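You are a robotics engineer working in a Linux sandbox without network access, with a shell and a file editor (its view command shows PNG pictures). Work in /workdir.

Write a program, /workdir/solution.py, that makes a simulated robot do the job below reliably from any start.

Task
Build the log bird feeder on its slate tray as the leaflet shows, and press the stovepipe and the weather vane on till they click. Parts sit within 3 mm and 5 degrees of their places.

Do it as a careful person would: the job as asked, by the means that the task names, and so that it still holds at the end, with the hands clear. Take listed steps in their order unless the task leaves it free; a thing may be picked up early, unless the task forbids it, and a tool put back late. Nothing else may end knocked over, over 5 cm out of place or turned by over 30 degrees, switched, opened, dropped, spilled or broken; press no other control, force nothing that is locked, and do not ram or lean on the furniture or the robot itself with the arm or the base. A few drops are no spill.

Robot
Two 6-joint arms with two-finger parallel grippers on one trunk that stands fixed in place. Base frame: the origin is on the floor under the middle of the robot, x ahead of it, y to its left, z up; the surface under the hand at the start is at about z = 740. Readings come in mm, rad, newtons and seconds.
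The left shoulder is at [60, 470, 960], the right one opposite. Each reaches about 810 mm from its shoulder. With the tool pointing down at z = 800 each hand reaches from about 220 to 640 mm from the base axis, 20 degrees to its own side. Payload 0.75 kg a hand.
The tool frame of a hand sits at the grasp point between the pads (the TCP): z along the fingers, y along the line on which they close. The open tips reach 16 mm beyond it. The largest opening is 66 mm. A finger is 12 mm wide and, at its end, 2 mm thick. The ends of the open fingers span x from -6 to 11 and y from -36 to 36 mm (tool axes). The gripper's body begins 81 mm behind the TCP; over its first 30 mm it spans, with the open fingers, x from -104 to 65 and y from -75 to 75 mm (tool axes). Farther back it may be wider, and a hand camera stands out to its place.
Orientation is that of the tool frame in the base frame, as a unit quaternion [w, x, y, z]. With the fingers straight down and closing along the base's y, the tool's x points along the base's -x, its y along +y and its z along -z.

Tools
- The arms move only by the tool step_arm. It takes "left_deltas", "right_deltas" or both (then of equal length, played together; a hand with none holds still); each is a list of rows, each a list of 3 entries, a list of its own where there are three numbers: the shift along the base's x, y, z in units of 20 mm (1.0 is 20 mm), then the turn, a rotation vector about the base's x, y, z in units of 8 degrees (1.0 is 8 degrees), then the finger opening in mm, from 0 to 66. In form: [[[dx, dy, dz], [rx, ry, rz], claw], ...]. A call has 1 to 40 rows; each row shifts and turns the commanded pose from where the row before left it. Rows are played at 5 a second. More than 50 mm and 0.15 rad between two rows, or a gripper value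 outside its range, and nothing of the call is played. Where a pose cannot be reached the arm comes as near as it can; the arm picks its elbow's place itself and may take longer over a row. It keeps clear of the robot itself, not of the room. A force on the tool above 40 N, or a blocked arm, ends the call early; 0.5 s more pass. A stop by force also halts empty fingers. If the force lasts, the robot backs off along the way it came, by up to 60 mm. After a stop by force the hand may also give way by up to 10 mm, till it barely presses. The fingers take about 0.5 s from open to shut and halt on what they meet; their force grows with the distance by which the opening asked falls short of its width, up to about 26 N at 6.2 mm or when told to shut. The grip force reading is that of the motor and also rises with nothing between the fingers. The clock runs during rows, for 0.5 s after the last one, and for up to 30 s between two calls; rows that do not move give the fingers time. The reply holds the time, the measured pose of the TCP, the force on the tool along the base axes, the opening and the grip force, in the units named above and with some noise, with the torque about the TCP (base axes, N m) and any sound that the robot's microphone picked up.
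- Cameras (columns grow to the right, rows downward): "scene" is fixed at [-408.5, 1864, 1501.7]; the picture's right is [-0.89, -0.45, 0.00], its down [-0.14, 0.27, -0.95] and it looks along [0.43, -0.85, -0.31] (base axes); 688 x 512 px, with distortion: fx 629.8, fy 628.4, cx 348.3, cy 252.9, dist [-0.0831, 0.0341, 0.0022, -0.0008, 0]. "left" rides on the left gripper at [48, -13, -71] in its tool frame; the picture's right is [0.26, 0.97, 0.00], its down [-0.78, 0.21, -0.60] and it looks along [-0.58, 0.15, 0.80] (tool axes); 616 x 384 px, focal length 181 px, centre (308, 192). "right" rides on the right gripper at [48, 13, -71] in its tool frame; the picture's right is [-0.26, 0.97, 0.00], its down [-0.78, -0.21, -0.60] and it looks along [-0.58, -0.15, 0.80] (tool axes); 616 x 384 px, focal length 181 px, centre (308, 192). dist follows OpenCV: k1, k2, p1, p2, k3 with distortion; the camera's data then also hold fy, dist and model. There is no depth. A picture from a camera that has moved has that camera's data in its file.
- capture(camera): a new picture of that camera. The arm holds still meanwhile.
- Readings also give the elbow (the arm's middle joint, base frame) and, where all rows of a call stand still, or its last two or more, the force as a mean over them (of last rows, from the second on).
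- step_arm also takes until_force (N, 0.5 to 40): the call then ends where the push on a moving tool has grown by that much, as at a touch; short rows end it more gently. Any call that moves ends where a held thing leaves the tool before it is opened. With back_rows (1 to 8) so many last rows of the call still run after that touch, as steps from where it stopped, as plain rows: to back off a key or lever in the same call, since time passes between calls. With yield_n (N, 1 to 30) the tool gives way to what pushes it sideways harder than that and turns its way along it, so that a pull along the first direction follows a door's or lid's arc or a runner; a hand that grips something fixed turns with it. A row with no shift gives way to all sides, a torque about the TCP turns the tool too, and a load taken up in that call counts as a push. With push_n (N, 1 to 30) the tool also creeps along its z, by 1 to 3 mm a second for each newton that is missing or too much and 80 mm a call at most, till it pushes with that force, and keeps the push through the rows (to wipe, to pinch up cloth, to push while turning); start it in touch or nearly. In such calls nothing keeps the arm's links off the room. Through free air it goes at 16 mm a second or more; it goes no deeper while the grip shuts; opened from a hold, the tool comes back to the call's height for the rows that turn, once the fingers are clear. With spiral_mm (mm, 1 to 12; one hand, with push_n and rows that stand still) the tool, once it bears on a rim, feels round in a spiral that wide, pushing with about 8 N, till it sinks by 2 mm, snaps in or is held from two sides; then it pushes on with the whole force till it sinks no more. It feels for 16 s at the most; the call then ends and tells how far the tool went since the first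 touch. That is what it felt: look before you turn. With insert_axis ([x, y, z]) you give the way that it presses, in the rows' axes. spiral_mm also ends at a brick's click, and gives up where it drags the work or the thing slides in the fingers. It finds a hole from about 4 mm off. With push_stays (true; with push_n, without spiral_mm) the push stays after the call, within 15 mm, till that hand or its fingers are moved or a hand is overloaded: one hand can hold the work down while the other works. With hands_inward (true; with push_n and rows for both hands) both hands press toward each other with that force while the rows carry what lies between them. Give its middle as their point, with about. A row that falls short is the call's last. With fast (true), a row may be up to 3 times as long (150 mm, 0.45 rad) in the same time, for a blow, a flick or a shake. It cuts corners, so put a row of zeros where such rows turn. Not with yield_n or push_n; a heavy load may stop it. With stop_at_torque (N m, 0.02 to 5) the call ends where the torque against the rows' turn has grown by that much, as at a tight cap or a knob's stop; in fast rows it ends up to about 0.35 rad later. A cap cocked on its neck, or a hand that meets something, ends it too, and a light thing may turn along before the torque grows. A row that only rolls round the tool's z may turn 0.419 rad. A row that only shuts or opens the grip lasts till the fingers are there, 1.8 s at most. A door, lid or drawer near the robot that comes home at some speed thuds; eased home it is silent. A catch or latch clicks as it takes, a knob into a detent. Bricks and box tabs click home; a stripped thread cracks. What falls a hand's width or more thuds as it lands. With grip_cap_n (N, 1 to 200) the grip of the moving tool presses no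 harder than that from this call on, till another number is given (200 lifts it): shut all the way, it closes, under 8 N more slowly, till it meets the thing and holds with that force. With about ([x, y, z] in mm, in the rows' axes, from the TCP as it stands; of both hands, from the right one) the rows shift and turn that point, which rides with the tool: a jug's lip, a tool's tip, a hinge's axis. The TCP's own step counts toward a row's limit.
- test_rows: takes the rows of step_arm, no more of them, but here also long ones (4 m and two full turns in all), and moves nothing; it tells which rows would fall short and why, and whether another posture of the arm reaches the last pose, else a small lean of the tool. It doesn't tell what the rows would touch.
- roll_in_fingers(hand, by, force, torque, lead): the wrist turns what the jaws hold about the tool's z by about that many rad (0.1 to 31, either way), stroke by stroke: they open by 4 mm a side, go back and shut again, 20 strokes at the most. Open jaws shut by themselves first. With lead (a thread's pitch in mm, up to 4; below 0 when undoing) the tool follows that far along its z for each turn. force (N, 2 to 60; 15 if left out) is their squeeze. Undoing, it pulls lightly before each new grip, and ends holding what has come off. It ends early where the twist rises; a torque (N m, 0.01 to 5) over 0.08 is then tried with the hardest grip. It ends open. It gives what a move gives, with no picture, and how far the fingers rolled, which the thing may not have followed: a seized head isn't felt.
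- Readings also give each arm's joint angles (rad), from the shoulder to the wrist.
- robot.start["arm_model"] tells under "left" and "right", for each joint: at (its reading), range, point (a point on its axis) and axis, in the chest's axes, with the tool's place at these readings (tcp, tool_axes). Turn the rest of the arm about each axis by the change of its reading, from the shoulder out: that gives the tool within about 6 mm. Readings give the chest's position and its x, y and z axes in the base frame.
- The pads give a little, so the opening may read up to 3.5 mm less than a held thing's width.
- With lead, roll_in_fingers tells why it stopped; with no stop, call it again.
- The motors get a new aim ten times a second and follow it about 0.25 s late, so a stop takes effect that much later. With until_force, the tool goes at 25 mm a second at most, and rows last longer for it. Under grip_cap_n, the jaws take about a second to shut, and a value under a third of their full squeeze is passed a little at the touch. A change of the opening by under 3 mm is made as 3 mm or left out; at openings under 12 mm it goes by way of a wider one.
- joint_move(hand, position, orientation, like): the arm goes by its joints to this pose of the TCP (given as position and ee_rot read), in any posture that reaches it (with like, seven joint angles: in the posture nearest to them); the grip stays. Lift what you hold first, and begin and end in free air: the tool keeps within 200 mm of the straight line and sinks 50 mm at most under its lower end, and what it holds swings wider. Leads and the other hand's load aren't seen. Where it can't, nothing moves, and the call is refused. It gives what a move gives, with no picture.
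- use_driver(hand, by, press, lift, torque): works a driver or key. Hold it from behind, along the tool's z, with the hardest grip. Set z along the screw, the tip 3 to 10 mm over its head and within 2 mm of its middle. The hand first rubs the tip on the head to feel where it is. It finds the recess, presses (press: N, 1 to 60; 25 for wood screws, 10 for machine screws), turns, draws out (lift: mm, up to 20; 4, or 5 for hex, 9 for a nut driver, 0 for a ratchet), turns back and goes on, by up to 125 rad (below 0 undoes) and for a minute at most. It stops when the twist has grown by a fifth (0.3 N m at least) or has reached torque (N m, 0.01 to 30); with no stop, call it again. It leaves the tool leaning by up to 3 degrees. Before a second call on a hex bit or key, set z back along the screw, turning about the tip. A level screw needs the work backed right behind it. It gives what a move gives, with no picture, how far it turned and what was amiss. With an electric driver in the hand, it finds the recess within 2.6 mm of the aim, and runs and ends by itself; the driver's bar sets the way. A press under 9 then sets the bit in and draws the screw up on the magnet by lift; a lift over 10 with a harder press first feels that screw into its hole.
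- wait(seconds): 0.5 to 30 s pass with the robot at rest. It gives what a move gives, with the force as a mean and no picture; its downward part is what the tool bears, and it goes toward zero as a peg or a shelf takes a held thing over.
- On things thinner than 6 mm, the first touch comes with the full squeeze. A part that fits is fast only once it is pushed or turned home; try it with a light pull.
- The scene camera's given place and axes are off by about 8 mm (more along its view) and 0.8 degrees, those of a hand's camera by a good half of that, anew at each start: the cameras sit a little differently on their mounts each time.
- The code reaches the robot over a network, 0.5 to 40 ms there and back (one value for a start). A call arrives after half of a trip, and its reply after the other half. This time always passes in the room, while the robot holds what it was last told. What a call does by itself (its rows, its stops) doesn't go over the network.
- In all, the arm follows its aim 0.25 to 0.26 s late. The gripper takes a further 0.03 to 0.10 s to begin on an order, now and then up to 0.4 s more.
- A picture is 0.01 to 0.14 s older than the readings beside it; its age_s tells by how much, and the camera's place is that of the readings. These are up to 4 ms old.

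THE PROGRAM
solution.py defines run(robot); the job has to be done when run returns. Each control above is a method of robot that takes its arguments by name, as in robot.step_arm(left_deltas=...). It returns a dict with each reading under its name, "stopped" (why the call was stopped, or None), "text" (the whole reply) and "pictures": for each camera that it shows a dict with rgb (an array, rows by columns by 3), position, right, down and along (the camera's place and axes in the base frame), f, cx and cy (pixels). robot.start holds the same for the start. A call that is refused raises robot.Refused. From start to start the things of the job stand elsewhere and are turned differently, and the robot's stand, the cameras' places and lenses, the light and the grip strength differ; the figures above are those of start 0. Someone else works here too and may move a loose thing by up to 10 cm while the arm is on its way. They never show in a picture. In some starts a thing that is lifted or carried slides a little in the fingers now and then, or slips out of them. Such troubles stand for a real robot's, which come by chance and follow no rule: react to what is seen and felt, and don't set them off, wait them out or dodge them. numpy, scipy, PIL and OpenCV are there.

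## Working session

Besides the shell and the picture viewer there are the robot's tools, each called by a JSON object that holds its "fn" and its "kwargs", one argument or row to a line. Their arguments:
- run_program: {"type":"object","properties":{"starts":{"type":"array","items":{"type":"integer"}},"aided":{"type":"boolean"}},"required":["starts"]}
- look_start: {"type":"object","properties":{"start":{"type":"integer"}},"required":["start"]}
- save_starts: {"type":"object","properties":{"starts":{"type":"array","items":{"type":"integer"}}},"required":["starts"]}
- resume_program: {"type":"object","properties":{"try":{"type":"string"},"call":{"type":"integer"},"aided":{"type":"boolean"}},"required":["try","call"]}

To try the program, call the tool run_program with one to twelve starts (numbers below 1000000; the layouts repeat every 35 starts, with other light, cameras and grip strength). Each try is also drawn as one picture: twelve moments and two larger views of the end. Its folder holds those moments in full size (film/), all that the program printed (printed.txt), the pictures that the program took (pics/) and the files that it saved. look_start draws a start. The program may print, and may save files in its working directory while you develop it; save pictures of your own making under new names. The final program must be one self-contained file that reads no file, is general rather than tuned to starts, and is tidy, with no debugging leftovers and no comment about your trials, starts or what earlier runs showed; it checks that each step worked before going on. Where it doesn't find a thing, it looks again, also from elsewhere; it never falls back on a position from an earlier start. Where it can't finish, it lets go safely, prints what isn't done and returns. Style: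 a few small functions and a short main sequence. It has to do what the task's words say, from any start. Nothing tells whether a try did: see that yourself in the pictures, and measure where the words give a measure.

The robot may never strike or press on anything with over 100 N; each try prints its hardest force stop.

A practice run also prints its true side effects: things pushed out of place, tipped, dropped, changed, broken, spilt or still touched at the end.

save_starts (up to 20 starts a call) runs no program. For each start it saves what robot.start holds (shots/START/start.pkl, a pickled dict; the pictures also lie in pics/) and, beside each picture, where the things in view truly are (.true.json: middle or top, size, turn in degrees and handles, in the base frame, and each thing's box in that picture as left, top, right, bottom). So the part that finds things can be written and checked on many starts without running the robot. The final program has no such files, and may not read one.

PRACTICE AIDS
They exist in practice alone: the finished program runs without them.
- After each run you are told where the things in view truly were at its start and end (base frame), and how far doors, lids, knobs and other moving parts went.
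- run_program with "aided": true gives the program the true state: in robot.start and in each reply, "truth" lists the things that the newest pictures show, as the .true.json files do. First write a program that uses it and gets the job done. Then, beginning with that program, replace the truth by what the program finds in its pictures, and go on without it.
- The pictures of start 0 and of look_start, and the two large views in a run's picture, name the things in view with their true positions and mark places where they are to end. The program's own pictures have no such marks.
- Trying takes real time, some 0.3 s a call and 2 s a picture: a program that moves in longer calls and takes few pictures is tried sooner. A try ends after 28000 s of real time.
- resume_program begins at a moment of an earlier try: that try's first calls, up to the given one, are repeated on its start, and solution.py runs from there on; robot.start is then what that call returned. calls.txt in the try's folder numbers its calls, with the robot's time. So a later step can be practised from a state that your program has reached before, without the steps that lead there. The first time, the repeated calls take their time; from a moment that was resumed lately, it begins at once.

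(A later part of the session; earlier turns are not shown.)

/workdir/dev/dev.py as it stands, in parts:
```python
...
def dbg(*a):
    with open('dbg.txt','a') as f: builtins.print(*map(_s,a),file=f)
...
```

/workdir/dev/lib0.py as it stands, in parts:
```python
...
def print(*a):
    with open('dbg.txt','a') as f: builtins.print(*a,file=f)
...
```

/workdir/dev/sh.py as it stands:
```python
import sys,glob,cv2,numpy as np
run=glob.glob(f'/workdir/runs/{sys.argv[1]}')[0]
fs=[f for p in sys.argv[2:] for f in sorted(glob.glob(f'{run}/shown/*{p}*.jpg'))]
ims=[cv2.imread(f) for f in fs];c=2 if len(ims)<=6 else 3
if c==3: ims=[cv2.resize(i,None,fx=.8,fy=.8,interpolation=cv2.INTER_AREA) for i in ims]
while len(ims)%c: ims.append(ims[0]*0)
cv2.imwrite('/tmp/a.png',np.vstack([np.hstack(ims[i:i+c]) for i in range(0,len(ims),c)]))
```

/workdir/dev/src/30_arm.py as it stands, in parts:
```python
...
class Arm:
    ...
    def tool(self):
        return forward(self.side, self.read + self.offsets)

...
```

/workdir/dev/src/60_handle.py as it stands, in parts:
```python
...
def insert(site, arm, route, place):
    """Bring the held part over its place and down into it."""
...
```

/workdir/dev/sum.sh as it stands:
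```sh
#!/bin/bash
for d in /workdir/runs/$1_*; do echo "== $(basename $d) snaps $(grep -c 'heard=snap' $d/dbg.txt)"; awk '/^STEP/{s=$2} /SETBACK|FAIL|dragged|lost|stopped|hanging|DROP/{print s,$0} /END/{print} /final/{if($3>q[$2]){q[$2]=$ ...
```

{"fn": "run_program", "kwargs": {
  "starts": [3009,3021,3012,3013,3020,3022,3024,3027]
}}

```text
start 3009: the program ran to its end; ended at 2927 s after 1341 calls; force stops 1, the hardest at 40 N; side effects: none; picture: runs/044_start3009/film.png
truly, at the start (base frame, mm): birch perch middle [255.0, 23.0, 746.0], turned 23.0 degrees; birch perch middle [518.0, -274.0, 746.0], turned 81.0 degrees; long log middle [206.0, 210.0, 752.0], turned -95.0 degrees; long log middle [279.0, 355.0, 752.0], turned -93.0 degrees; short log middle [251.0, -97.0, 752.0], turned 148.0 degrees; short log middle [273.0, 159.0, 752.0], turned -85.0 degrees; long log middle [335.0, 329.0, 752.0], turned -87.0 degrees; long log middle [395.0, 330.0, 752.0], turned -101.0 degrees; short log middle [327.0, 189.0, 752.0], turned -95.0 degrees; short log middle [379.0, 186.0, 752.0], turned -81.0 degrees; long log middle [709.0, 243.0, 752.0], turned -65.0 degrees; long log middle [474.0, 308.0, 752.0], turned -71.0 degrees; short log middle [463.0, 138.0, 752.0], turned -55.0 degrees; short log middle [581.0, 199.0, 752.0], turned 115.0 degrees; red gable middle [371.0, -257.0, 789.0], turned -122.0 degrees; green gable middle [462.0, -276.0, 789.0], turned -81.0 degrees
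truly, at the end (base frame, mm): birch perch middle [405.0, -144.0, 776.0], turned 0.0 degrees; birch perch middle [406.0, 43.0, 776.0], turned 180.0 degrees; long log middle [370.0, -51.0, 813.0], turned 90.0 degrees; long log middle [370.0, -51.0, 789.0], turned 90.0 degrees; short log middle [404.0, -95.0, 778.0], turned 0.0 degrees; short log middle [405.0, -95.0, 801.0], turned -180.0 degrees; long log middle [369.0, -51.0, 766.0], turned 90.0 degrees; long log middle [440.0, -50.0, 766.0], turned -90.0 degrees; short log middle [404.0, -6.0, 778.0], turned -180.0 degrees; short log middle [404.0, -6.0, 801.0], turned -180.0 degrees; long log middle [440.0, -50.0, 813.0], turned -90.0 degrees; long log middle [441.0, -50.0, 789.0], turned 90.0 degrees; short log middle [405.0, -4.0, 825.0], turned 0.0 degrees; short log middle [405.0, -96.0, 825.0], turned -179.0 degrees; red gable middle [370.0, -50.0, 875.0], turned -90.0 degrees; green gable middle [440.0, -50.0, 875.0], turned 90.0 degrees
FAILURE no pipe was found

start 3021: the program ran to its end; ended at 1433 s after 649 calls; force stops 0; side effects: none; picture: runs/044_start3021/film.png
truly, at the start (base frame, mm): birch perch middle [352.0, -39.0, 746.0], turned -23.0 degrees; birch perch middle [651.0, -74.0, 746.0], turned 97.0 degrees; long log middle [428.0, 533.0, 752.0], turned 106.0 degrees; long log middle [380.0, 372.0, 752.0], turned -88.0 degrees; short log middle [315.0, 315.0, 752.0], turned -74.0 degrees; short log middle [356.0, 175.0, 752.0], turned 14.0 degrees; long log middle [437.0, 378.0, 752.0], turned -81.0 degrees; long log middle [497.0, 370.0, 752.0], turned -98.0 degrees; short log middle [316.0, 71.0, 752.0], turned 101.0 degrees; short log middle [425.0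, 250.0, 752.0], turned -13.0 degrees; long log middle [554.0, 404.0, 752.0], turned -87.0 degrees; long log middle [615.0, 375.0, 752.0], turned -93.0 degrees; short log middle [703.0, 374.0, 752.0], turned -89.0 degrees; short log middle [551.0, 205.0, 752.0], turned -81.0 degrees; red gable middle [509.0, -254.0, 789.0], turned -96.0 degrees; green gable middle [559.0, -223.0, 789.0], turned -87.0 degrees
truly, at the end (base frame, mm): birch perch middle [503.0, -94.0, 776.0], turned -1.0 degrees; birch perch middle [505.0, 92.0, 776.0], turned -1.0 degrees; long log middle [539.0, -2.0, 789.0], turned -91.0 degrees; long log middle [539.0, -2.0, 766.0], turned -91.0 degrees; short log middle [503.0, -46.0, 825.0], turned 179.0 degrees; short log middle [504.0, -46.0, 801.0], turned -1.0 degrees; long log middle [469.0, 0.0, 766.0], turned -91.0 degrees; long log middle [469.0, 0.0, 789.0], turned -91.0 degrees; short log middle [504.0, -46.0, 778.0], turned -1.0 degrees; short log middle [505.0, 45.0, 801.0], turned 179.0 degrees; long log middle [539.0, -2.0, 813.0], turned 89.0 degrees; long log middle [470.0, 0.0, 813.0], turned -91.0 degrees; short log middle [505.0, 45.0, 825.0], turned 179.0 degrees; short log middle [505.0, 45.0, 778.0], turned -1.0 degrees; red gable middle [471.0, 0.0, 875.0], turned 89.0 degrees; green gable middle [541.0, -2.0, 875.0], turned -91.0 degrees

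start 3012: the program ran to its end; ended at 1100 s after 516 calls; force stops 0; side effects: none; picture: runs/044_start3012/film.png
truly, at the start (base frame, mm): birch perch middle [258.0, 23.0, 746.0], turned -111.0 degrees; birch perch middle [324.0, 80.0, 746.0], turned 81.0 degrees; long log middle [267.0, 429.0, 752.0], turned -84.0 degrees; long log middle [315.0, 432.0, 752.0], turned -89.0 degrees; short log middle [258.0, 273.0, 752.0], turned -113.0 degrees; short log middle [324.0, 225.0, 752.0], turned -94.0 degrees; long log middle [361.0, 404.0, 752.0], turned -95.0 degrees; long log middle [441.0, 399.0, 752.0], turned -88.0 degrees; short log middle [391.0, 254.0, 752.0], turned -74.0 degrees; short log middle [591.0, 130.0, 752.0], turned -47.0 degrees; long log middle [543.0, 446.0, 752.0], turned 84.0 degrees; long log middle [542.0, 288.0, 752.0], turned -93.0 degrees; short log middle [453.0, 248.0, 752.0], turned -83.0 degrees; short log middle [642.0, 396.0, 752.0], turned 82.0 degrees; red gable middle [459.0, -147.0, 789.0], turned -91.0 degrees; green gable middle [516.0, -164.0, 789.0], turned -88.0 degrees
truly, at the end (base frame, mm): birch perch middle [455.0, 143.0, 776.0], turned 180.0 degrees; birch perch middle [454.0, -43.0, 776.0], turned 0.0 degrees; long log middle [419.0, 51.0, 813.0], turned 90.0 degrees; long log middle [489.0, 51.0, 813.0], turned 89.0 degrees; short log middle [453.0, 5.0, 825.0], turned -1.0 degrees; short log middle [454.0, 95.0, 778.0], turned -1.0 degrees; long log middle [419.0, 51.0, 789.0], turned 89.0 degrees; long log middle [419.0, 51.0, 766.0], turned -90.0 degrees; short log middle [453.0, 6.0, 778.0], turned 180.0 degrees; short log middle [454.0, 96.0, 801.0], turned 0.0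 degrees; long log middle [489.0, 49.0, 766.0], turned 90.0 degrees; long log middle [489.0, 50.0, 789.0], turned -90.0 degrees; short log middle [453.0, 6.0, 801.0], turned 179.0 degrees; short log middle [454.0, 96.0, 825.0], turned -1.0 degrees; red gable middle [419.0, 49.0, 875.0], turned -90.0 degrees; green gable middle [489.0, 50.0, 875.0], turned -90.0 degrees

start 3013: the program ran to its end; ended at 1217 s after 577 calls; force stops 0; side effects: none; picture: runs/044_start3013/film.png
truly, at the start (base frame, mm): birch perch middle [358.0, -109.0, 746.0], turned -88.0 degrees; birch perch middle [324.0, -29.0, 746.0], turned -87.0 degrees; long log middle [268.0, 316.0, 752.0], turned -78.0 degrees; long log middle [331.0, 346.0, 752.0], turned -90.0 degrees; short log middle [247.0, -100.0, 752.0], turned -105.0 degrees; short log middle [276.0, 142.0, 752.0], turned 43.0 degrees; long log middle [392.0, 339.0, 752.0], turned -85.0 degrees; long log middle [446.0, 271.0, 752.0], turned -85.0 degrees; short log middle [380.0, 147.0, 752.0], turned -108.0 degrees; short log middle [602.0, -43.0, 752.0], turned 57.0 degrees; long log middle [498.0, 315.0, 752.0], turned -90.0 degrees; long log middle [555.0, 315.0, 752.0], turned -88.0 degrees; short log middle [713.0, 238.0, 752.0], turned -75.0 degrees; short log middle [611.0, 138.0, 752.0], turned -77.0 degrees; red gable middle [475.0, -253.0, 789.0], turned -90.0 degrees; green gable middle [613.0, -246.0, 789.0], turned -84.0 degrees
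truly, at the end (base frame, mm): birch perch middle [456.0, 43.0, 776.0], turned 0.0 degrees; birch perch middle [455.0, -144.0, 776.0], turned 179.0 degrees; long log middle [421.0, -50.0, 789.0], turned 89.0 degrees; long log middle [421.0, -50.0, 766.0], turned 89.0 degrees; short log middle [456.0, -96.0, 825.0], turned -1.0 degrees; short log middle [456.0, -95.0, 801.0], turned -1.0 degrees; long log middle [491.0, -52.0, 766.0], turned -91.0 degrees; long log middle [491.0, -52.0, 813.0], turned -91.0 degrees; short log middle [457.0, -7.0, 778.0], turned 0.0 degrees; short log middle [456.0, -96.0, 778.0], turned -1.0 degrees; long log middle [421.0, -50.0, 813.0], turned -91.0 degrees; long log middle [491.0, -51.0, 789.0], turned -91.0 degrees; short log middle [455.0, -6.0, 825.0], turned 180.0 degrees; short log middle [457.0, -7.0, 801.0], turned 0.0 degrees; red gable middle [421.0, -51.0, 875.0], turned -90.0 degrees; green gable middle [490.0, -52.0, 875.0], turned -90.0 degrees

start 3020: the program ran to its end; ended at 1176 s after 558 calls; force stops 0; side effects: none; picture: runs/044_start3020/film.png
truly, at the start (base frame, mm): birch perch middle [311.0, -148.0, 746.0], turned 1.0 degrees; birch perch middle [586.0, -78.0, 746.0], turned 94.0 degrees; long log middle [253.0, 333.0, 752.0], turned -74.0 degrees; long log middle [322.0, 391.0, 752.0], turned -83.0 degrees; short log middle [286.0, -46.0, 752.0], turned 79.0 degrees; short log middle [341.0, 160.0, 752.0], turned 91.0 degrees; long log middle [502.0, 371.0, 752.0], turned -94.0 degrees; long log middle [389.0, 359.0, 752.0], turned -95.0 degrees; short log middle [294.0, 191.0, 752.0], turned -91.0 degrees; short log middle [397.0, 202.0, 752.0], turned -77.0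 degrees; long log middle [559.0, 379.0, 752.0], turned 89.0 degrees; long log middle [763.0, 288.0, 752.0], turned 57.0 degrees; short log middle [465.0, 195.0, 752.0], turned -89.0 degrees; short log middle [587.0, 179.0, 752.0], turned -36.0 degrees; red gable middle [530.0, -227.0, 789.0], turned -85.0 degrees; green gable middle [630.0, -141.0, 789.0], turned -92.0 degrees
truly, at the end (base frame, mm): birch perch middle [455.0, -93.0, 776.0], turned 0.0 degrees; birch perch middle [454.0, 92.0, 776.0], turned 0.0 degrees; long log middle [490.0, -1.0, 813.0], turned 90.0 degrees; long log middle [421.0, 0.0, 789.0], turned 90.0 degrees; short log middle [456.0, -45.0, 778.0], turned 180.0 degrees; short log middle [455.0, 44.0, 778.0], turned 0.0 degrees; long log middle [420.0, 0.0, 766.0], turned -90.0 degrees; long log middle [491.0, 1.0, 766.0], turned -90.0 degrees; short log middle [456.0, -46.0, 801.0], turned -180.0 degrees; short log middle [455.0, 44.0, 801.0], turned 180.0 degrees; long log middle [491.0, 0.0, 789.0], turned 90.0 degrees; long log middle [421.0, -1.0, 813.0], turned 90.0 degrees; short log middle [455.0, -44.0, 825.0], turned 0.0 degrees; short log middle [456.0, 45.0, 825.0], turned 0.0 degrees; red gable middle [420.0, -1.0, 875.0], turned 90.0 degrees; green gable middle [490.0, 1.0, 875.0], turned -90.0 degrees

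start 3022: the program ran to its end; ended at 1279 s after 585 calls; force stops 0; side effects: none; picture: runs/044_start3022/film.png
truly, at the start (base frame, mm): birch perch middle [300.0, -16.0, 746.0], turned -106.0 degrees; birch perch middle [363.0, -3.0, 746.0], turned 100.0 degrees; long log middle [326.0, 370.0, 752.0], turned -99.0 degrees; long log middle [379.0, 414.0, 752.0], turned -93.0 degrees; short log middle [327.0, 169.0, 752.0], turned -95.0 degrees; short log middle [382.0, 211.0, 752.0], turned -102.0 degrees; long log middle [427.0, 376.0, 752.0], turned -88.0 degrees; long log middle [479.0, 344.0, 752.0], turned -91.0 degrees; short log middle [434.0, 205.0, 752.0], turned -89.0 degrees; short log middle [524.0, 165.0, 752.0], turned 144.0 degrees; long log middle [534.0, 366.0, 752.0], turned -88.0 degrees; long log middle [720.0, 285.0, 752.0], turned 154.0 degrees; short log middle [559.0, 244.0, 752.0], turned -178.0 degrees; short log middle [640.0, 396.0, 752.0], turned -117.0 degrees; red gable middle [529.0, -193.0, 789.0], turned -89.0 degrees; green gable middle [572.0, -260.0, 789.0], turned -88.0 degrees
truly, at the end (base frame, mm): birch perch middle [504.0, -93.0, 776.0], turned 179.0 degrees; birch perch middle [505.0, 93.0, 776.0], turned 180.0 degrees; long log middle [470.0, 1.0, 789.0], turned 89.0 degrees; long log middle [539.0, 0.0, 813.0], turned -90.0 degrees; short log middle [505.0, -44.0, 778.0], turned 180.0 degrees; short log middle [505.0, 45.0, 778.0], turned 0.0 degrees; long log middle [469.0, 1.0, 766.0], turned 90.0 degrees; long log middle [540.0, 1.0, 789.0], turned -90.0 degrees; short log middle [504.0, -44.0, 801.0], turned -1.0 degrees; long log middle [540.0, -1.0, 766.0], turned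 -91.0 degrees; long log middle [469.0, 1.0, 813.0], turned 89.0 degrees; short log middle [504.0, -44.0, 825.0], turned 0.0 degrees; red gable middle [469.0, 1.0, 875.0], turned -90.0 degrees; shingled roof middle [505.0, 1.0, 882.0], turned -90.0 degrees; stovepipe middle [539.0, 1.0, 936.0], turned -145.0 degrees; fish weather vane middle [469.0, 1.0, 938.0], turned -90.0 degrees

start 3024: the program ran to its end; ended at 1292 s after 611 calls; force stops 0; side effects: none; picture: runs/044_start3024/film.png
truly, at the start (base frame, mm): birch perch middle [263.0, -40.0, 746.0], turned -109.0 degrees; long log middle [274.0, 268.0, 752.0], turned -88.0 degrees; long log middle [419.0, 414.0, 752.0], turned -129.0 degrees; short log middle [251.0, 126.0, 752.0], turned -98.0 degrees; short log middle [314.0, 122.0, 752.0], turned -76.0 degrees; long log middle [376.0, 270.0, 752.0], turned -72.0 degrees; long log middle [473.0, 266.0, 752.0], turned -89.0 degrees; short log middle [386.0, 98.0, 752.0], turned -89.0 degrees; short log middle [435.0, 83.0, 752.0], turned -86.0 degrees; long log middle [575.0, 202.0, 752.0], turned 85.0 degrees; long log middle [680.0, 306.0, 752.0], turned 99.0 degrees; short log middle [504.0, 82.0, 752.0], turned -98.0 degrees; short log middle [580.0, -67.0, 752.0], turned 113.0 degrees; red gable middle [481.0, -354.0, 789.0], turned -84.0 degrees; green gable middle [574.0, -301.0, 789.0], turned -118.0 degrees; shingled roof middle [350.0, -406.0, 773.0], turned -75.0 degrees
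truly, at the end (base frame, mm): birch perch middle [456.0, -194.0, 776.0], turned 0.0 degrees; birch perch middle [456.0, -8.0, 776.0], turned 0.0 degrees; long log middle [491.0, -101.0, 813.0], turned 90.0 degrees; long log middle [421.0, -101.0, 766.0], turned -90.0 degrees; short log middle [458.0, -146.0, 801.0], turned -180.0 degrees; short log middle [458.0, -147.0, 778.0], turned -180.0 degrees; long log middle [492.0, -101.0, 789.0], turned 91.0 degrees; long log middle [492.0, -102.0, 766.0], turned 90.0 degrees; short log middle [457.0, -56.0, 778.0], turned -179.0 degrees; short log middle [458.0, -146.0, 825.0], turned -179.0 degrees; long log middle [422.0, -102.0, 789.0], turned 90.0 degrees; long log middle [422.0, -102.0, 813.0], turned 90.0 degrees; short log middle [457.0, -56.0, 801.0], turned 0.0 degrees; short log middle [457.0, -56.0, 825.0], turned 1.0 degrees; red gable middle [421.0, -103.0, 875.0], turned -89.0 degrees; shingled roof middle [455.0, -102.0, 882.0], turned -88.0 degrees

start 3027: the program ran to its end; ended at 1150 s after 530 calls; force stops 0; side effects: none; picture: runs/044_start3027/film.png
truly, at the start (base frame, mm): birch perch middle [272.0, -56.0, 746.0], turned -71.0 degrees; birch perch middle [339.0, -47.0, 746.0], turned -105.0 degrees; long log middle [451.0, 389.0, 752.0], turned 110.0 degrees; long log middle [662.0, 358.0, 752.0], turned 55.0 degrees; short log middle [309.0, 122.0, 752.0], turned -83.0 degrees; short log middle [339.0, 274.0, 752.0], turned -87.0 degrees; long log middle [278.0, 359.0, 752.0], turned -96.0 degrees; long log middle [497.0, 202.0, 752.0], turned 75.0 degrees; short log middle [388.0, 235.0, 752.0], turned -85.0 degrees; short log middle [441.0, 192.0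, 752.0], turned -90.0 degrees; long log middle [361.0, 455.0, 752.0], turned 93.0 degrees; long log middle [630.0, 185.0, 752.0], turned -89.0 degrees; short log middle [603.0, -156.0, 752.0], turned 108.0 degrees; short log middle [569.0, 185.0, 752.0], turned -87.0 degrees; red gable middle [449.0, -207.0, 789.0], turned -93.0 degrees; green gable middle [509.0, -210.0, 789.0], turned -97.0 degrees
truly, at the end (base frame, mm): birch perch middle [452.0, -91.0, 776.0], turned 179.0 degrees; birch perch middle [454.0, 95.0, 776.0], turned 179.0 degrees; long log middle [417.0, 3.0, 766.0], turned -91.0 degrees; long log middle [488.0, 2.0, 813.0], turned -91.0 degrees; short log middle [452.0, 47.0, 825.0], turned 179.0 degrees; short log middle [453.0, 47.0, 801.0], turned 179.0 degrees; long log middle [417.0, 3.0, 789.0], turned 89.0 degrees; long log middle [487.0, 2.0, 766.0], turned 89.0 degrees; short log middle [453.0, 47.0, 778.0], turned 179.0 degrees; short log middle [451.0, -43.0, 778.0], turned -1.0 degrees; long log middle [488.0, 2.0, 789.0], turned 89.0 degrees; long log middle [418.0, 3.0, 813.0], turned -91.0 degrees; short log middle [453.0, -43.0, 825.0], turned -1.0 degrees; short log middle [451.0, -43.0, 801.0], turned -1.0 degrees; red gable middle [417.0, 1.0, 875.0], turned 89.0 degrees; green gable middle [487.0, 2.0, 875.0], turned -90.0 degrees
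```

```bash
cd /workdir; dev/sum.sh 044 40 | grep -v "stopped=\|final [pr]\|has moved\|hanging" | head -70; awk '/^STEP 17/{p=1} p' runs/044_start3009/dbg.txt | grep -v "sight\|inspect\|rival\|hanging\|settle" | cut -c1-150 | head -60
```

```text
== 044_start3009 snaps 0
1 17 SETBACK the pipe is off its pin
1 17 lost pipe [408.3 -123.3 762.8]
1 17 SETBACK no pipe can be reached
1 17 lost pipe [433.5 -131.6 761.7]
1 17 SETBACK no pipe can be reached
1 17 lost pipe [403.5 -49.8 922.9]
1 17 SETBACK the pipe is not where it was
1 17 lost pipe [406.0 58.6 762.2]
1 17 SETBACK no pipe can be reached
1 17 lost pipe [442.6 61.0 762.7]
1 17 SETBACK no pipe can be reached
1 17 lost pipe [401.1 22.5 763.1]
1 17 SETBACK no pipe can be reached
1 17 lost pipe [414.2 -113.0 763.0]
1 17 SETBACK no pipe can be reached
1 17 lost pipe [379.7 -128.2 765.8]
1 17 SETBACK no pipe can be reached
1 17 lost pipe [403.9 -50.3 922.9]
1 17 SETBACK the pipe is not where it was
1 17 lost pipe [430.6 -152.1 760.6]
1 17 SETBACK no pipe can be reached
1 17 lost pipe [388.6 -157.9 768.2]
1 17 SETBACK no pipe can be reached
1 17 lost pipe [411.7 19.5 764.6]
1 17 SETBACK no pipe can be reached
1 17 lost pipe [461.7 -58.9 765.9]
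1 17 SETBACK no pipe can be reached
1 17 lost pipe [411.7 -114.7 764.9]
1 17 SETBACK no pipe can be reached
1 17 lost pipe [440.3 55.1 763.2]
1 17 SETBACK no pipe can be reached
1 17 lost pipe [430.0 -157.4 762.6]
1 17 SETBACK no pipe can be reached
1 17 FAILURE no pipe was found
== 044_start3012 snaps 2
1 END call 510 t 1777 cpu 106
1  final vane 0.85 [-0.3 -0.3 0.3 -0.2 0.6 -0.6]
== 044_start3013 snaps 2
1 END call 570 t 1973 cpu 108
1  final vane 0.81 [-0.3 -0.4 -0.1 -0.2 0.3 -1.1]
== 044_start3020 snaps 2
1 END call 552 t 1880 cpu 102
1  final vane 0.90 [-0.3 -0.1 0.2 -0.1 -0.3 2.1]
== 044_start3021 snaps 2
1 10 SETBACK the long log cannot reach its place as it is held
1 END call 642 t 2007 cpu 120
1  final vane 0.86 [0.9 0.4 -0.0 -0.6 -0.6 4.7]
== 044_start3022 snaps 2
1 12 SETBACK the short log cannot reach its place as it is held
1 17 SETBACK the pipe is not on its pins
1 END call 578 t 1870 cpu 106
1  final vane 0.85 [-0.7 0.1 -0.2 -0.2 0.2 -0.0]
== 044_start3024 snaps 2
1 1 SETBACK the perch is not where it was
1 END call 604 t 2103 cpu 115
1  final vane 0.84 [-0.3 -0.4 0.1 -0.6 -0.1 -0.2]
== 044_start3027 snaps 2
1 END call 524 t 1807 cpu 102
1  final vane 0.91 [-0.6 0.2 0.0 -0.5 -0.1 1.5]
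STEP 17 pipe call 464 t 1404 cpu 91
  start pipe [419.4 -473.9 751.2] right cost 2.3 grasp 1.1 direct
    look 0.80 [1.2 0.5 -0.9 -2.2 0.0 0.3]
    gap 16.70 [0.3 0.4 -0.5 -0.2 -0.0 -0.2]
    load 0.96 [0.3 0.2 0.6 0.3 -2.4 -1.1]
    load 0.85 [0.4 0.0 -0.3 -0.2 -2.2 -0.6]
    load 0.99 [-0.6 -0.1 0.4 -0.2 3.3 0.3]
    load 0.89 [0.6 0.0 -0.3 0.2 -3.1 -0.3]
      thread 0 [0.0 0.0 -8.0] [0.5 -0.0 -2.5]
      thread 1 [-0.4 0.0 -8.0] [2.0 0.1 -2.0]
      thread 2 [-1.0 -0.0 -8.0] [-1.7 -0.2 -1.7]
      thread 3 [-0.5 0.1 -8.0] [3.3 -0.3 -1.9]
      thread 4 [-1.4 0.1 -8.0] [-1.3 0.3 -1.7]
      thread 5 [-1.0 0.1 -8.0] [-2.1 -0.1 -2.2]
    load 0.97 [-0.4 -0.1 0.2 -0.2 2.9 0.3]
      thread 6 [-0.4 0.1 -8.0] [-1.8 0.2 -1.9]
      thread 7 [0.9 -0.1 -8.0] [-2.1 1.5 -2.4]
      thread 8 [1.5 -0.5 -8.0] [1.2 0.6 -2.6]
      thread 9 [1.1 -0.7 -8.0] [3.6 1.9 -2.3]
      thread 10 [0.0 -1.3 -8.0] [-3.9 1.0 -2.4]
      thread 11 [1.2 -1.6 -8.0] [1.8 -0.9 -2.2]
    load 0.84 [0.5 0.1 -0.4 0.1 -3.2 -0.2]
      thread 12 [0.7 -1.3 -8.0] [2.2 -0.4 -2.0]
      thread 13 [-0.9 -1.0 -8.0] [-3.3 -2.0 -2.4]
      thread 14 [0.1 -0.4 -8.0] [5.5 -2.1 -2.0]
      thread 15 [-1.5 0.2 -8.0] [-0.8 1.9 -2.1]
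      thread 16 [-1.3 -0.4 -8.0] [-3.6 -3.3 -2.4]
      thread 17 [-0.2 0.6 -8.0] [5.9 -1.4 -3.3]
    load 0.87 [-0.7 -0.2 0.6 -0.3 2.4 0.2]
      thread 18 [-2.0 1.1 -8.0] [-0.3 0.3 -2.5]
      thread 19 [-1.8 0.8 -8.0] [-1.9 -3.1 -3.4]
      thread 20 [-1.2 1.8 -8.0] [4.7 4.5 -2.9]
      thread 21 [-2.6 0.4 -8.0] [-6.9 1.9 -3.8]
      thread 22 [-0.5 -0.1 -8.0] [1.8 -5.4 -8.4]
    load 0.97 [0.7 0.2 -0.7 0.1 -1.6 -0.3]
    threaded [-3.0 -3.1 -8.2 -0.0 -1.2 -0.3]
  press right -0.95 [0.0 0.2 -1.0]
    push 1.50 [-0.6 -1.2 5.2 -0.4 0.1 0.1] [-0.9 -0.3 1.1] 9.20
    push 3 [-0.7 -1.4 2.3 -0.8 0.3 0.0] [-0.9 -0.9 2.5] 9.20
    push 5 [-1.4 -2.1 -6.2 -1.2 0.9 -0.0] [2.6 2.3 4.7] 9.20
    push 8 [-2.0 -2.9 -21.0 -2.2 1.8 0.0] [2.7 2.4 4.6] 9.20
    push 11 [-0.1 -3.5 -31.7 -1.9 1.3 0.1] [7.5 6.5 17.7] 9.00
    push 14 [1.9 -3.4 -31.9 -0.9 0.3 -0.2] [7.7 4.0 27.4] 9.20
    push 17 [-0.3 -3.4 -32.1 -1.3 0.6 -0.0] [-8.9 -12.4 19.7] 9.00
    push 20 [0.2 -3.3 -32.2 -1.2 0.5 -0.4] [-3.7 -7.7 27.2] 9.00
    push 23 [0.1 -3.2 -32.2 -1.3 0.5 -0.5] [-4.0 -8.3 30.7] 9.00
    push 26 [-0.3 -3.0 -32.2 -1.6 0.7 -0.3] [-14.8 -19.6 26.6] 9.00
      [521] stopped=stopped in row 4 (right hand): the force on the tool passed its limit at 40 N (the readings are from after the stop); the commande
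  SETBACK the pipe is off its pin
   search pipe 0 ()
   search pipe 1 ((0.25 (432.00 -128.00)))
   search pipe 14 ((0.73 (408.00 -123.00)) (0.56 (402.00 22.00)))
  start pipe [408.3 -123.3 762.8] left cost inf grasp 1.1 direct
  start pipe [408.3 -123.3 762.8] left cost inf grasp 1.1 direct
  start pipe [408.3 -123.3 762.8] left cost inf grasp 1.1 direct
    lost pipe [408.3 -123.3 762.8]
  SETBACK no pipe can be reached
   search pipe 1 ((0.51 (433.00 -132.00)) (0.43 (380.00 -131.00)))
  start pipe [433.5 -131.6 761.7] left cost inf grasp 1.1 direct
  start pipe [433.5 -131.6 761.7] left cost inf grasp 1.1 direct
```

```bash
cd /workdir; awk '/^STEP 17/{p=1} p' runs/044_start3009/dbg.txt | grep "sight" | head -11 | cut -c1-150;  awk '/^STEP 18/{p=1} p' runs/044_start3021/dbg.txt | grep -v "settle\|head" | tail -24 | cut -c1-130; ls runs/044_start3009/shown | grep jpg | awk -F_ '$1>464 && $1<530' | tr '\n' ' '; python dev/sh.py 044_start3009 $(ls runs/044_start3009/shown | grep "sight.jpg" | awk -F_ '$1>464 && $1<530' | sed -n '1,3p;6,8p' | sed 's/.jpg//')
```

```text
    sight 0.71 [-0.4 1.6 0.0 -0.7 -0.2 -0.6]
    sight 0.68 [-1.8 2.4 -0.0 -0.9 -0.0 -0.0]
    sight 0.66 [-1.5 3.1 -0.0 -1.1 -0.1 -0.0]
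    sight 0.53 [2.8 3.4 0.1 -1.0 -0.5 0.8]
    sight 0.57 [1.4 3.4 0.2 -1.2 -0.3 0.4]
    sight 0.52 [-5.3 3.9 0.4 -1.3 -0.0 -1.0]
    sight 0.35 [3.2 2.1 0.3 -1.5 -0.2 0.5]
    sight 0.96 [-3.0 2.9 -0.0 0.0 -0.0 -1.4]
    sight 0.95 [0.0 -0.2 -0.0 -0.2 0.0 -0.2]
    sight 0.79 [2.1 -0.8 0.0 0.5 -0.2 0.5]
    sight 0.81 [-0.4 -0.6 -0.0 -0.0 -0.1 0.1]
    gap 14.60 [-0.9 0.5 -3.5 -0.2 -0.9 0.0]
    load 0.80 [-0.7 0.7 -2.5 0.1 -0.5 0.1]
    load 0.91 [-0.2 -0.2 0.4 0.0 -0.6 -0.2]
    sight 1.03 [-0.1 1.2 -0.1 -0.4 -0.1 -0.1]
    load 0.85 [0.4 -0.0 -0.8 0.5 0.3 0.7]
    sight 0.89 [-0.5 1.2 0.2 -0.3 -0.1 -0.0]
    load 0.80 [-0.4 -0.5 -0.5 1.5 -2.0 0.4]
    sight 0.83 [1.5 1.1 0.0 -0.3 -0.4 -0.3]
      thread 0 [0.0 0.0 -8.0] [-0.2 -3.6 0.6]
      thread 1 [0.1 2.5 -8.0] [0.5 2.0 -6.7]
    load 0.89 [1.2 0.9 -1.0 2.2 -3.1 -5.1]
    sight 0.75 [-1.1 1.9 0.1 -0.3 -0.2 -0.9]
    threaded [0.6 1.0 -5.7 0.3 3.3 6.2]
      [640] heard=snap
      lower [0.5 0.2 1.0 0.6 -0.2 -0.4]
END call 642 t 2007 cpu 120
    sight 0.77 [-1.1 0.2 0.1 -0.3 0.1 -0.5]
  final roof 0.77 [0.1 0.5 0.1 -0.6 -0.3 -0.1]
  final pipe 0.81 [0.1 -0.4 -0.6 0.0 0.1 -0.0]
  final vane 0.68 [-0.2 -0.1 -0.4 -0.1 0.2 2.9]
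    sight 0.74 [-1.3 0.5 0.1 -0.1 0.4 0.1]
  final roof 0.88 [0.2 -0.5 0.1 1.1 -0.6 -0.7]
  final pipe 0.44 [0.0 0.1 -0.3 0.1 0.4 -0.1]
  final vane 0.86 [0.9 0.4 -0.0 -0.6 -0.6 4.7]
0466_pick.jpg 0470_load.jpg 0472_load.jpg 0472_sight.jpg 0474_load.jpg 0474_sight.jpg 0476_load.jpg 0476_sight.jpg 0483_load.jpg 0483_sight.jpg 0490_load.jpg 0490_sight.jpg 0497_load.jpg 0497_sight.jpg 0502_load.jpg 0502_sight.jpg 0506_sight.jpg 0508_sight.jpg 0526_inspect.jpg 0526_sight.jpg 0528_inspect.jpg 0528_sight.jpg 
```

View /tmp/a.png

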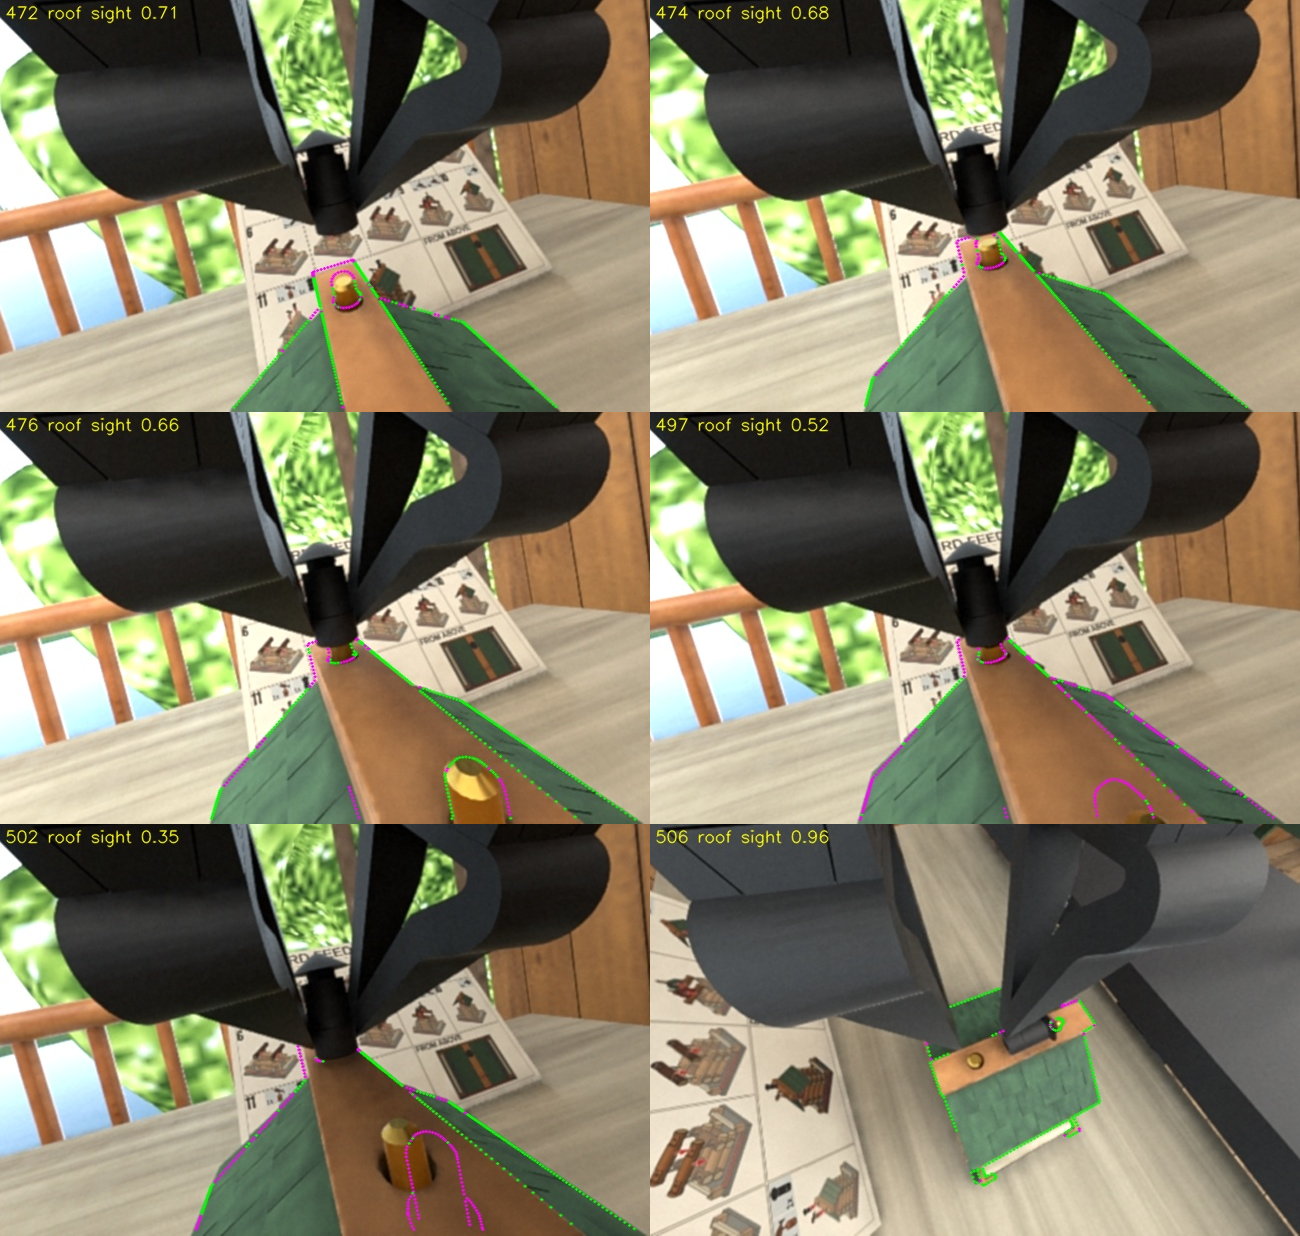

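```bash
cd /workdir; cat > dev/thr.py <<'E'
import sys; sys.path.insert(0,'/workdir/dev')
from dev import *
import re
def vec(l,k=0): return np.array(re.findall(r'\[([^\]]*)\]',l)[k].split(),float)
def episodes(runs,steps):
    for d in sorted(sum([glob.glob(f'/workdir/runs/{r}_*') for r in runs],[])):
        if not os.path.exists(d+'/dbg.txt'): continue
        F=sorted(glob.glob(d+'/shown/*_sight.pkl'));FL=sorted(glob.glob(d+'/shown/*_load.pkl'));k=-1;kl=-1;step=-1;cur=[];n=0;z=[]
        for l in open(d+'/dbg.txt'):
            if l.startswith('STEP'): step=int(l.split()[1]);cur=[];n=0;z=[]
            if l.startswith('    load'): kl+=1
            if l.startswith('    sight'): k+=1;cur.append((F[k],FL[kl],float(l.split()[1]),n))
            if l.startswith('      thread '): n+=1;z.append(vec(l,1))
            if l.startswith(('    gap','  SETBACK')):
                if n and step in steps: yield d,step,cur,n,z,None
                cur=[];n=0;z=[]
            if l.startswith('    threaded') and n:
                if step in steps: yield d,step,cur,n,z,vec(l)
                cur=[];n=0;z=[]
if __name__=='__main__':
  for st in (17,18):
    for d,step,cur,n,z,t in episodes(sys.argv[1:],(st,)):
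        D=pickle.load(open(cur[-1][0],'rb'));tool=D['camera']@inv(D['hand'][1]);cam=D['camera']
        if n>3 or t is None or norm(t[:2])>2.5: print(d[14:],step,'n',n,'toolz',tool[:3,2].round(1),'sights',[c[2] for c in cur][:4],'z %.1f'%np.median([e[2] for e in z[:-1]] or [0]),'last',z[-1],'thr',None if t is None else t[:3])
    print(st,np.bincount([e[3] for e in episodes(sys.argv[1:],(st,))]))
E
python dev/thr.py 038 039 040 042 043 044; rm -f dbg.txt
```

```text
038_start19 17 n 7 toolz [ 0.8 -0.  -0.6] sights [1.06, 0.97, 0.92, 0.92] z -2.7 last [ 1.5 -0.2 -7.6] thr [ 1.6 -0.1 -7.6]
038_start22 17 n 24 toolz [ 0.7  0.  -0.7] sights [0.62, 0.65, 0.63, 0.6] z -1.6 last [ 5.9  0.1 -0.8] thr None
038_start22 17 n 18 toolz [ 0.7 -0.  -0.7] sights [0.78, 0.62, 0.61, 0.62] z -1.7 last [ 3.  -0.2 -9.3] thr [ 5.  -0.7 -9.6]
038_start22 17 n 21 toolz [ 0.7 -0.  -0.7] sights [0.67, 0.5, 0.62, 0.62] z -1.6 last [ 6.3 -1.9 -8.6] thr [ 6.2 -1.5 -9.1]
038_start22 17 n 20 toolz [ 0.8 -0.  -0.6] sights [0.67, 0.6, 0.63, 0.56] z -1.5 last [ 0.4 -3.5 -7. ] thr [ 2.9 -0.9 -6.9]
038_start23 17 n 15 toolz [ 0.7  0.2 -0.7] sights [0.67, 0.66, 0.6, 0.74] z -2.1 last [ 2.6 -1.6 -9.3] thr [ 5.   0.2 -9. ]
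038_start23 17 n 8 toolz [ 0.6  0.3 -0.7] sights [0.69, 0.64, 0.74, 0.78] z -1.3 last [-6.1  0.2 -6.9] thr [-1.5  1.5 -7.5]
038_start25 17 n 8 toolz [ 0.7 -0.  -0.7] sights [0.67, 0.76, 0.65, 0.69] z -2.2 last [-0.8  0.2 -7.5] thr [-1.5  1.1 -7. ]
038_start27 17 n 7 toolz [ 0.7  0.2 -0.7] sights [0.66, 0.73, 0.62, 0.62] z -2.3 last [ 5.   0.9 -9.9] thr [  4.9  -0.4 -10. ]
038_start29 17 n 20 toolz [ 0.7  0.2 -0.6] sights [0.74, 0.75, 0.6, 0.63] z -1.9 last [-0.3 -2.1 -8.2] thr [-0.4 -1.7 -8.3]
039_start32 17 n 1 toolz [ 0.7  0.2 -0.6] sights [0.71, 0.72, 0.8] z 0.0 last [ 2.9  0.9 -8.9] thr [ 3.   0.1 -8.9]
039_start64 17 n 11 toolz [ 0.7  0.2 -0.7] sights [0.8, 0.8, 0.8, 0.76] z -1.2 last [-4.7  0.3 -6.5] thr [-3.6  1.2 -6.1]
039_start71 17 n 4 toolz [ 0.7  0.2 -0.7] sights [0.9, 0.96, 0.95, 0.79] z -2.6 last [ 0.5 -1.2 -9.9] thr [  0.2   0.3 -10.2]
039_start9 17 n 5 toolz [ 0.2  0.7 -0.6] sights [0.67, 0.71, 0.65, 0.8] z -2.2 last [-1.8  1.9 -6.7] thr [ 1.1  1.2 -6.3]
040_start34 17 n 17 toolz [ 0.7 -0.  -0.7] sights [0.67, 0.65, 0.59, 0.75] z -2.0 last [-4.7 -2.4 -7.3] thr [-6.5 -1.7 -6.7]
040_start34 17 n 10 toolz [ 0.7 -0.  -0.7] sights [0.71, 0.7, 0.65, 0.77] z -2.3 last [ 0.7  1.5 -9.1] thr [ 1.6 -2.2 -9. ]
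042_start2008 17 n 6 toolz [ 0.7  0.  -0.7] sights [0.61, 0.64, 0.58, 0.39] z -3.3 last [-2.8 -1.6 -8.7] thr [ 0.3  1.2 -8.6]
042_start2010 17 n 7 toolz [ 0.2  0.8 -0.6] sights [0.9, 0.91, 0.96, 0.86] z -3.2 last [  0.3   1.  -10.3] thr [  1.   -0.1 -10.3]
043_start2001 17 n 4 toolz [ 0.8  0.2 -0.6] sights [1.04, 0.98, 0.92, 0.93] z -3.2 last [ 3.  -1.3 -4.5] thr [ 1.4 -0.2 -4.3]
043_start2003 17 n 10 toolz [ 0.   0.8 -0.5] sights [0.47, 0.49, 0.36, 0.53] z -2.2 last [ 3.4  2.1 -8.6] thr [ 1.7 -1.9 -8.7]
043_start2004 17 n 7 toolz [ 0.8 -0.  -0.7] sights [0.74, 0.67, 0.76, 0.61] z -1.9 last [ 3.  -1.6 -9.1] thr [ 3.  -1.5 -9.2]
043_start2024 17 n 17 toolz [ 0.7  0.2 -0.7] sights [0.77, 0.88, 0.71, 0.52] z -1.8 last [-5.7 -2.8 -6.3] thr [-8.  -0.6 -6.7]
043_start2024 17 n 4 toolz [ 0.7  0.2 -0.7] sights [0.8, 0.75, 0.74, 0.55] z -1.6 last [ 2.7 -0.2 -8.9] thr [ 3.3  0.8 -9.9]
044_start3009 17 n 23 toolz [ 0.8 -0.  -0.6] sights [0.71, 0.68, 0.66, 0.53] z -2.3 last [ 1.8 -5.4 -8.4] thr [-3.  -3.1 -8.2]
044_start3020 17 n 10 toolz [ 0.7  0.  -0.7] sights [0.67, 0.78, 0.64, 0.75] z -1.9 last [ 1.2  0.1 -9.1] thr [ 1.2 -0.1 -8.4]
044_start3021 17 n 6 toolz [ 0.7  0.2 -0.7] sights [0.69, 0.79, 0.79, 0.57] z -1.3 last [-3.7 -1.2 -7.6] thr [-3.4  0.3 -7.7]
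044_start3022 17 n 7 toolz [ 0.7  0.2 -0.7] sights [0.65, 0.64, 0.61, 0.58] z -2.0 last [ 4.6  2.1 -7.9] thr [ 4.9  0.8 -8. ]
044_start3022 17 n 1 toolz [ 0.7  0.2 -0.7] sights [0.69, 0.67, 0.58] z 0.0 last [ 3.1  1.5 -6.6] thr [ 3.4  0.7 -6.6]
044_start3024 17 n 11 toolz [ 0.7 -0.  -0.7] sights [0.71, 0.55, 0.58, 0.78] z -2.1 last [-4.2  0.1 -6. ] thr [ 0.1 -1.7 -6. ]
17 [ 0  7 12  2  3  1  2  5  2  0  3  2  0  0  0  1  0  2  1  0  2  1  0  1  1]
038_start23 18 n 4 toolz [ 0.   0.5 -0.9] sights [0.62, 0.65, 0.61, 0.64] z -0.6 last [ 1.1 -1.6 -6.8] thr [ 0.5 -1.2 -7.3]
039_start6 18 n 4 toolz [ 0.   0.5 -0.9] sights [0.68, 0.61, 0.61, 0.59] z -0.6 last [ 0.2 -1.2 -7.2] thr [ 0.  -1.2 -7.5]
039_start64 18 n 2 toolz [-0.1  0.4 -0.9] sights [0.77, 0.83, 0.83, 0.73] z 0.4 last [ 1.3  1.3 -6.8] thr [ 2.9 -0.5 -7. ]
040_start1018 18 n 4 toolz [ 0.1  0.4 -0.9] sights [0.68, 0.65, 0.61, 0.76] z -0.5 last [-0.2 -2.5 -7. ] thr [ 0.2 -1.6 -7.3]
040_start34 18 n 5 toolz [ 0. -0. -1.] sights [0.74, 0.68, 0.67, 0.65] z -2.1 last [-0.7  1.  -7.4] thr [ 0.7  0.8 -8.5]
042_start2000 18 n 4 toolz [ 0.   0.5 -0.9] sights [0.7, 0.72, 0.72, 0.84] z -0.1 last [ 0.4 -1.2 -7.4] thr [ 0.4 -1.6 -7.9]
042_start2008 18 n 4 toolz [ 0.   0.2 -1. ] sights [0.69, 0.8, 0.65, 0.71] z -3.5 last [ 0.7 -1.2 -8.2] thr [ 1.  -1.4 -7.8]
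042_start2010 18 n 4 toolz [-0.  0. -1.] sights [0.93, 0.84, 0.78, 0.79] z -1.5 last [ 0.9 -0.4 -7.1] thr [-0.3 -2.  -7.7]
043_start2003 18 n 9 toolz [ 0.  -0.4 -0.9] sights [0.91, 0.89, 0.84, 0.81] z -1.8 last [-1.4 -0.5 -8.9] thr [-0.8 -1.3 -8.4]
043_start2031 18 n 1 toolz [ 0.1  0.4 -0.9] sights [0.88, 0.8, 0.66] z 0.0 last [-2.6 -0.2 -5.4] thr [-0.1  2.6 -5.4]
044_start3012 18 n 5 toolz [-0.   0.6 -0.8] sights [0.9, 0.77, 0.86, 0.74] z -1.8 last [-2.   0.7 -7.3] thr [ 2.   1.3 -7.6]
18 [ 0 19  4  7  6  2  0  0  0  1]
```

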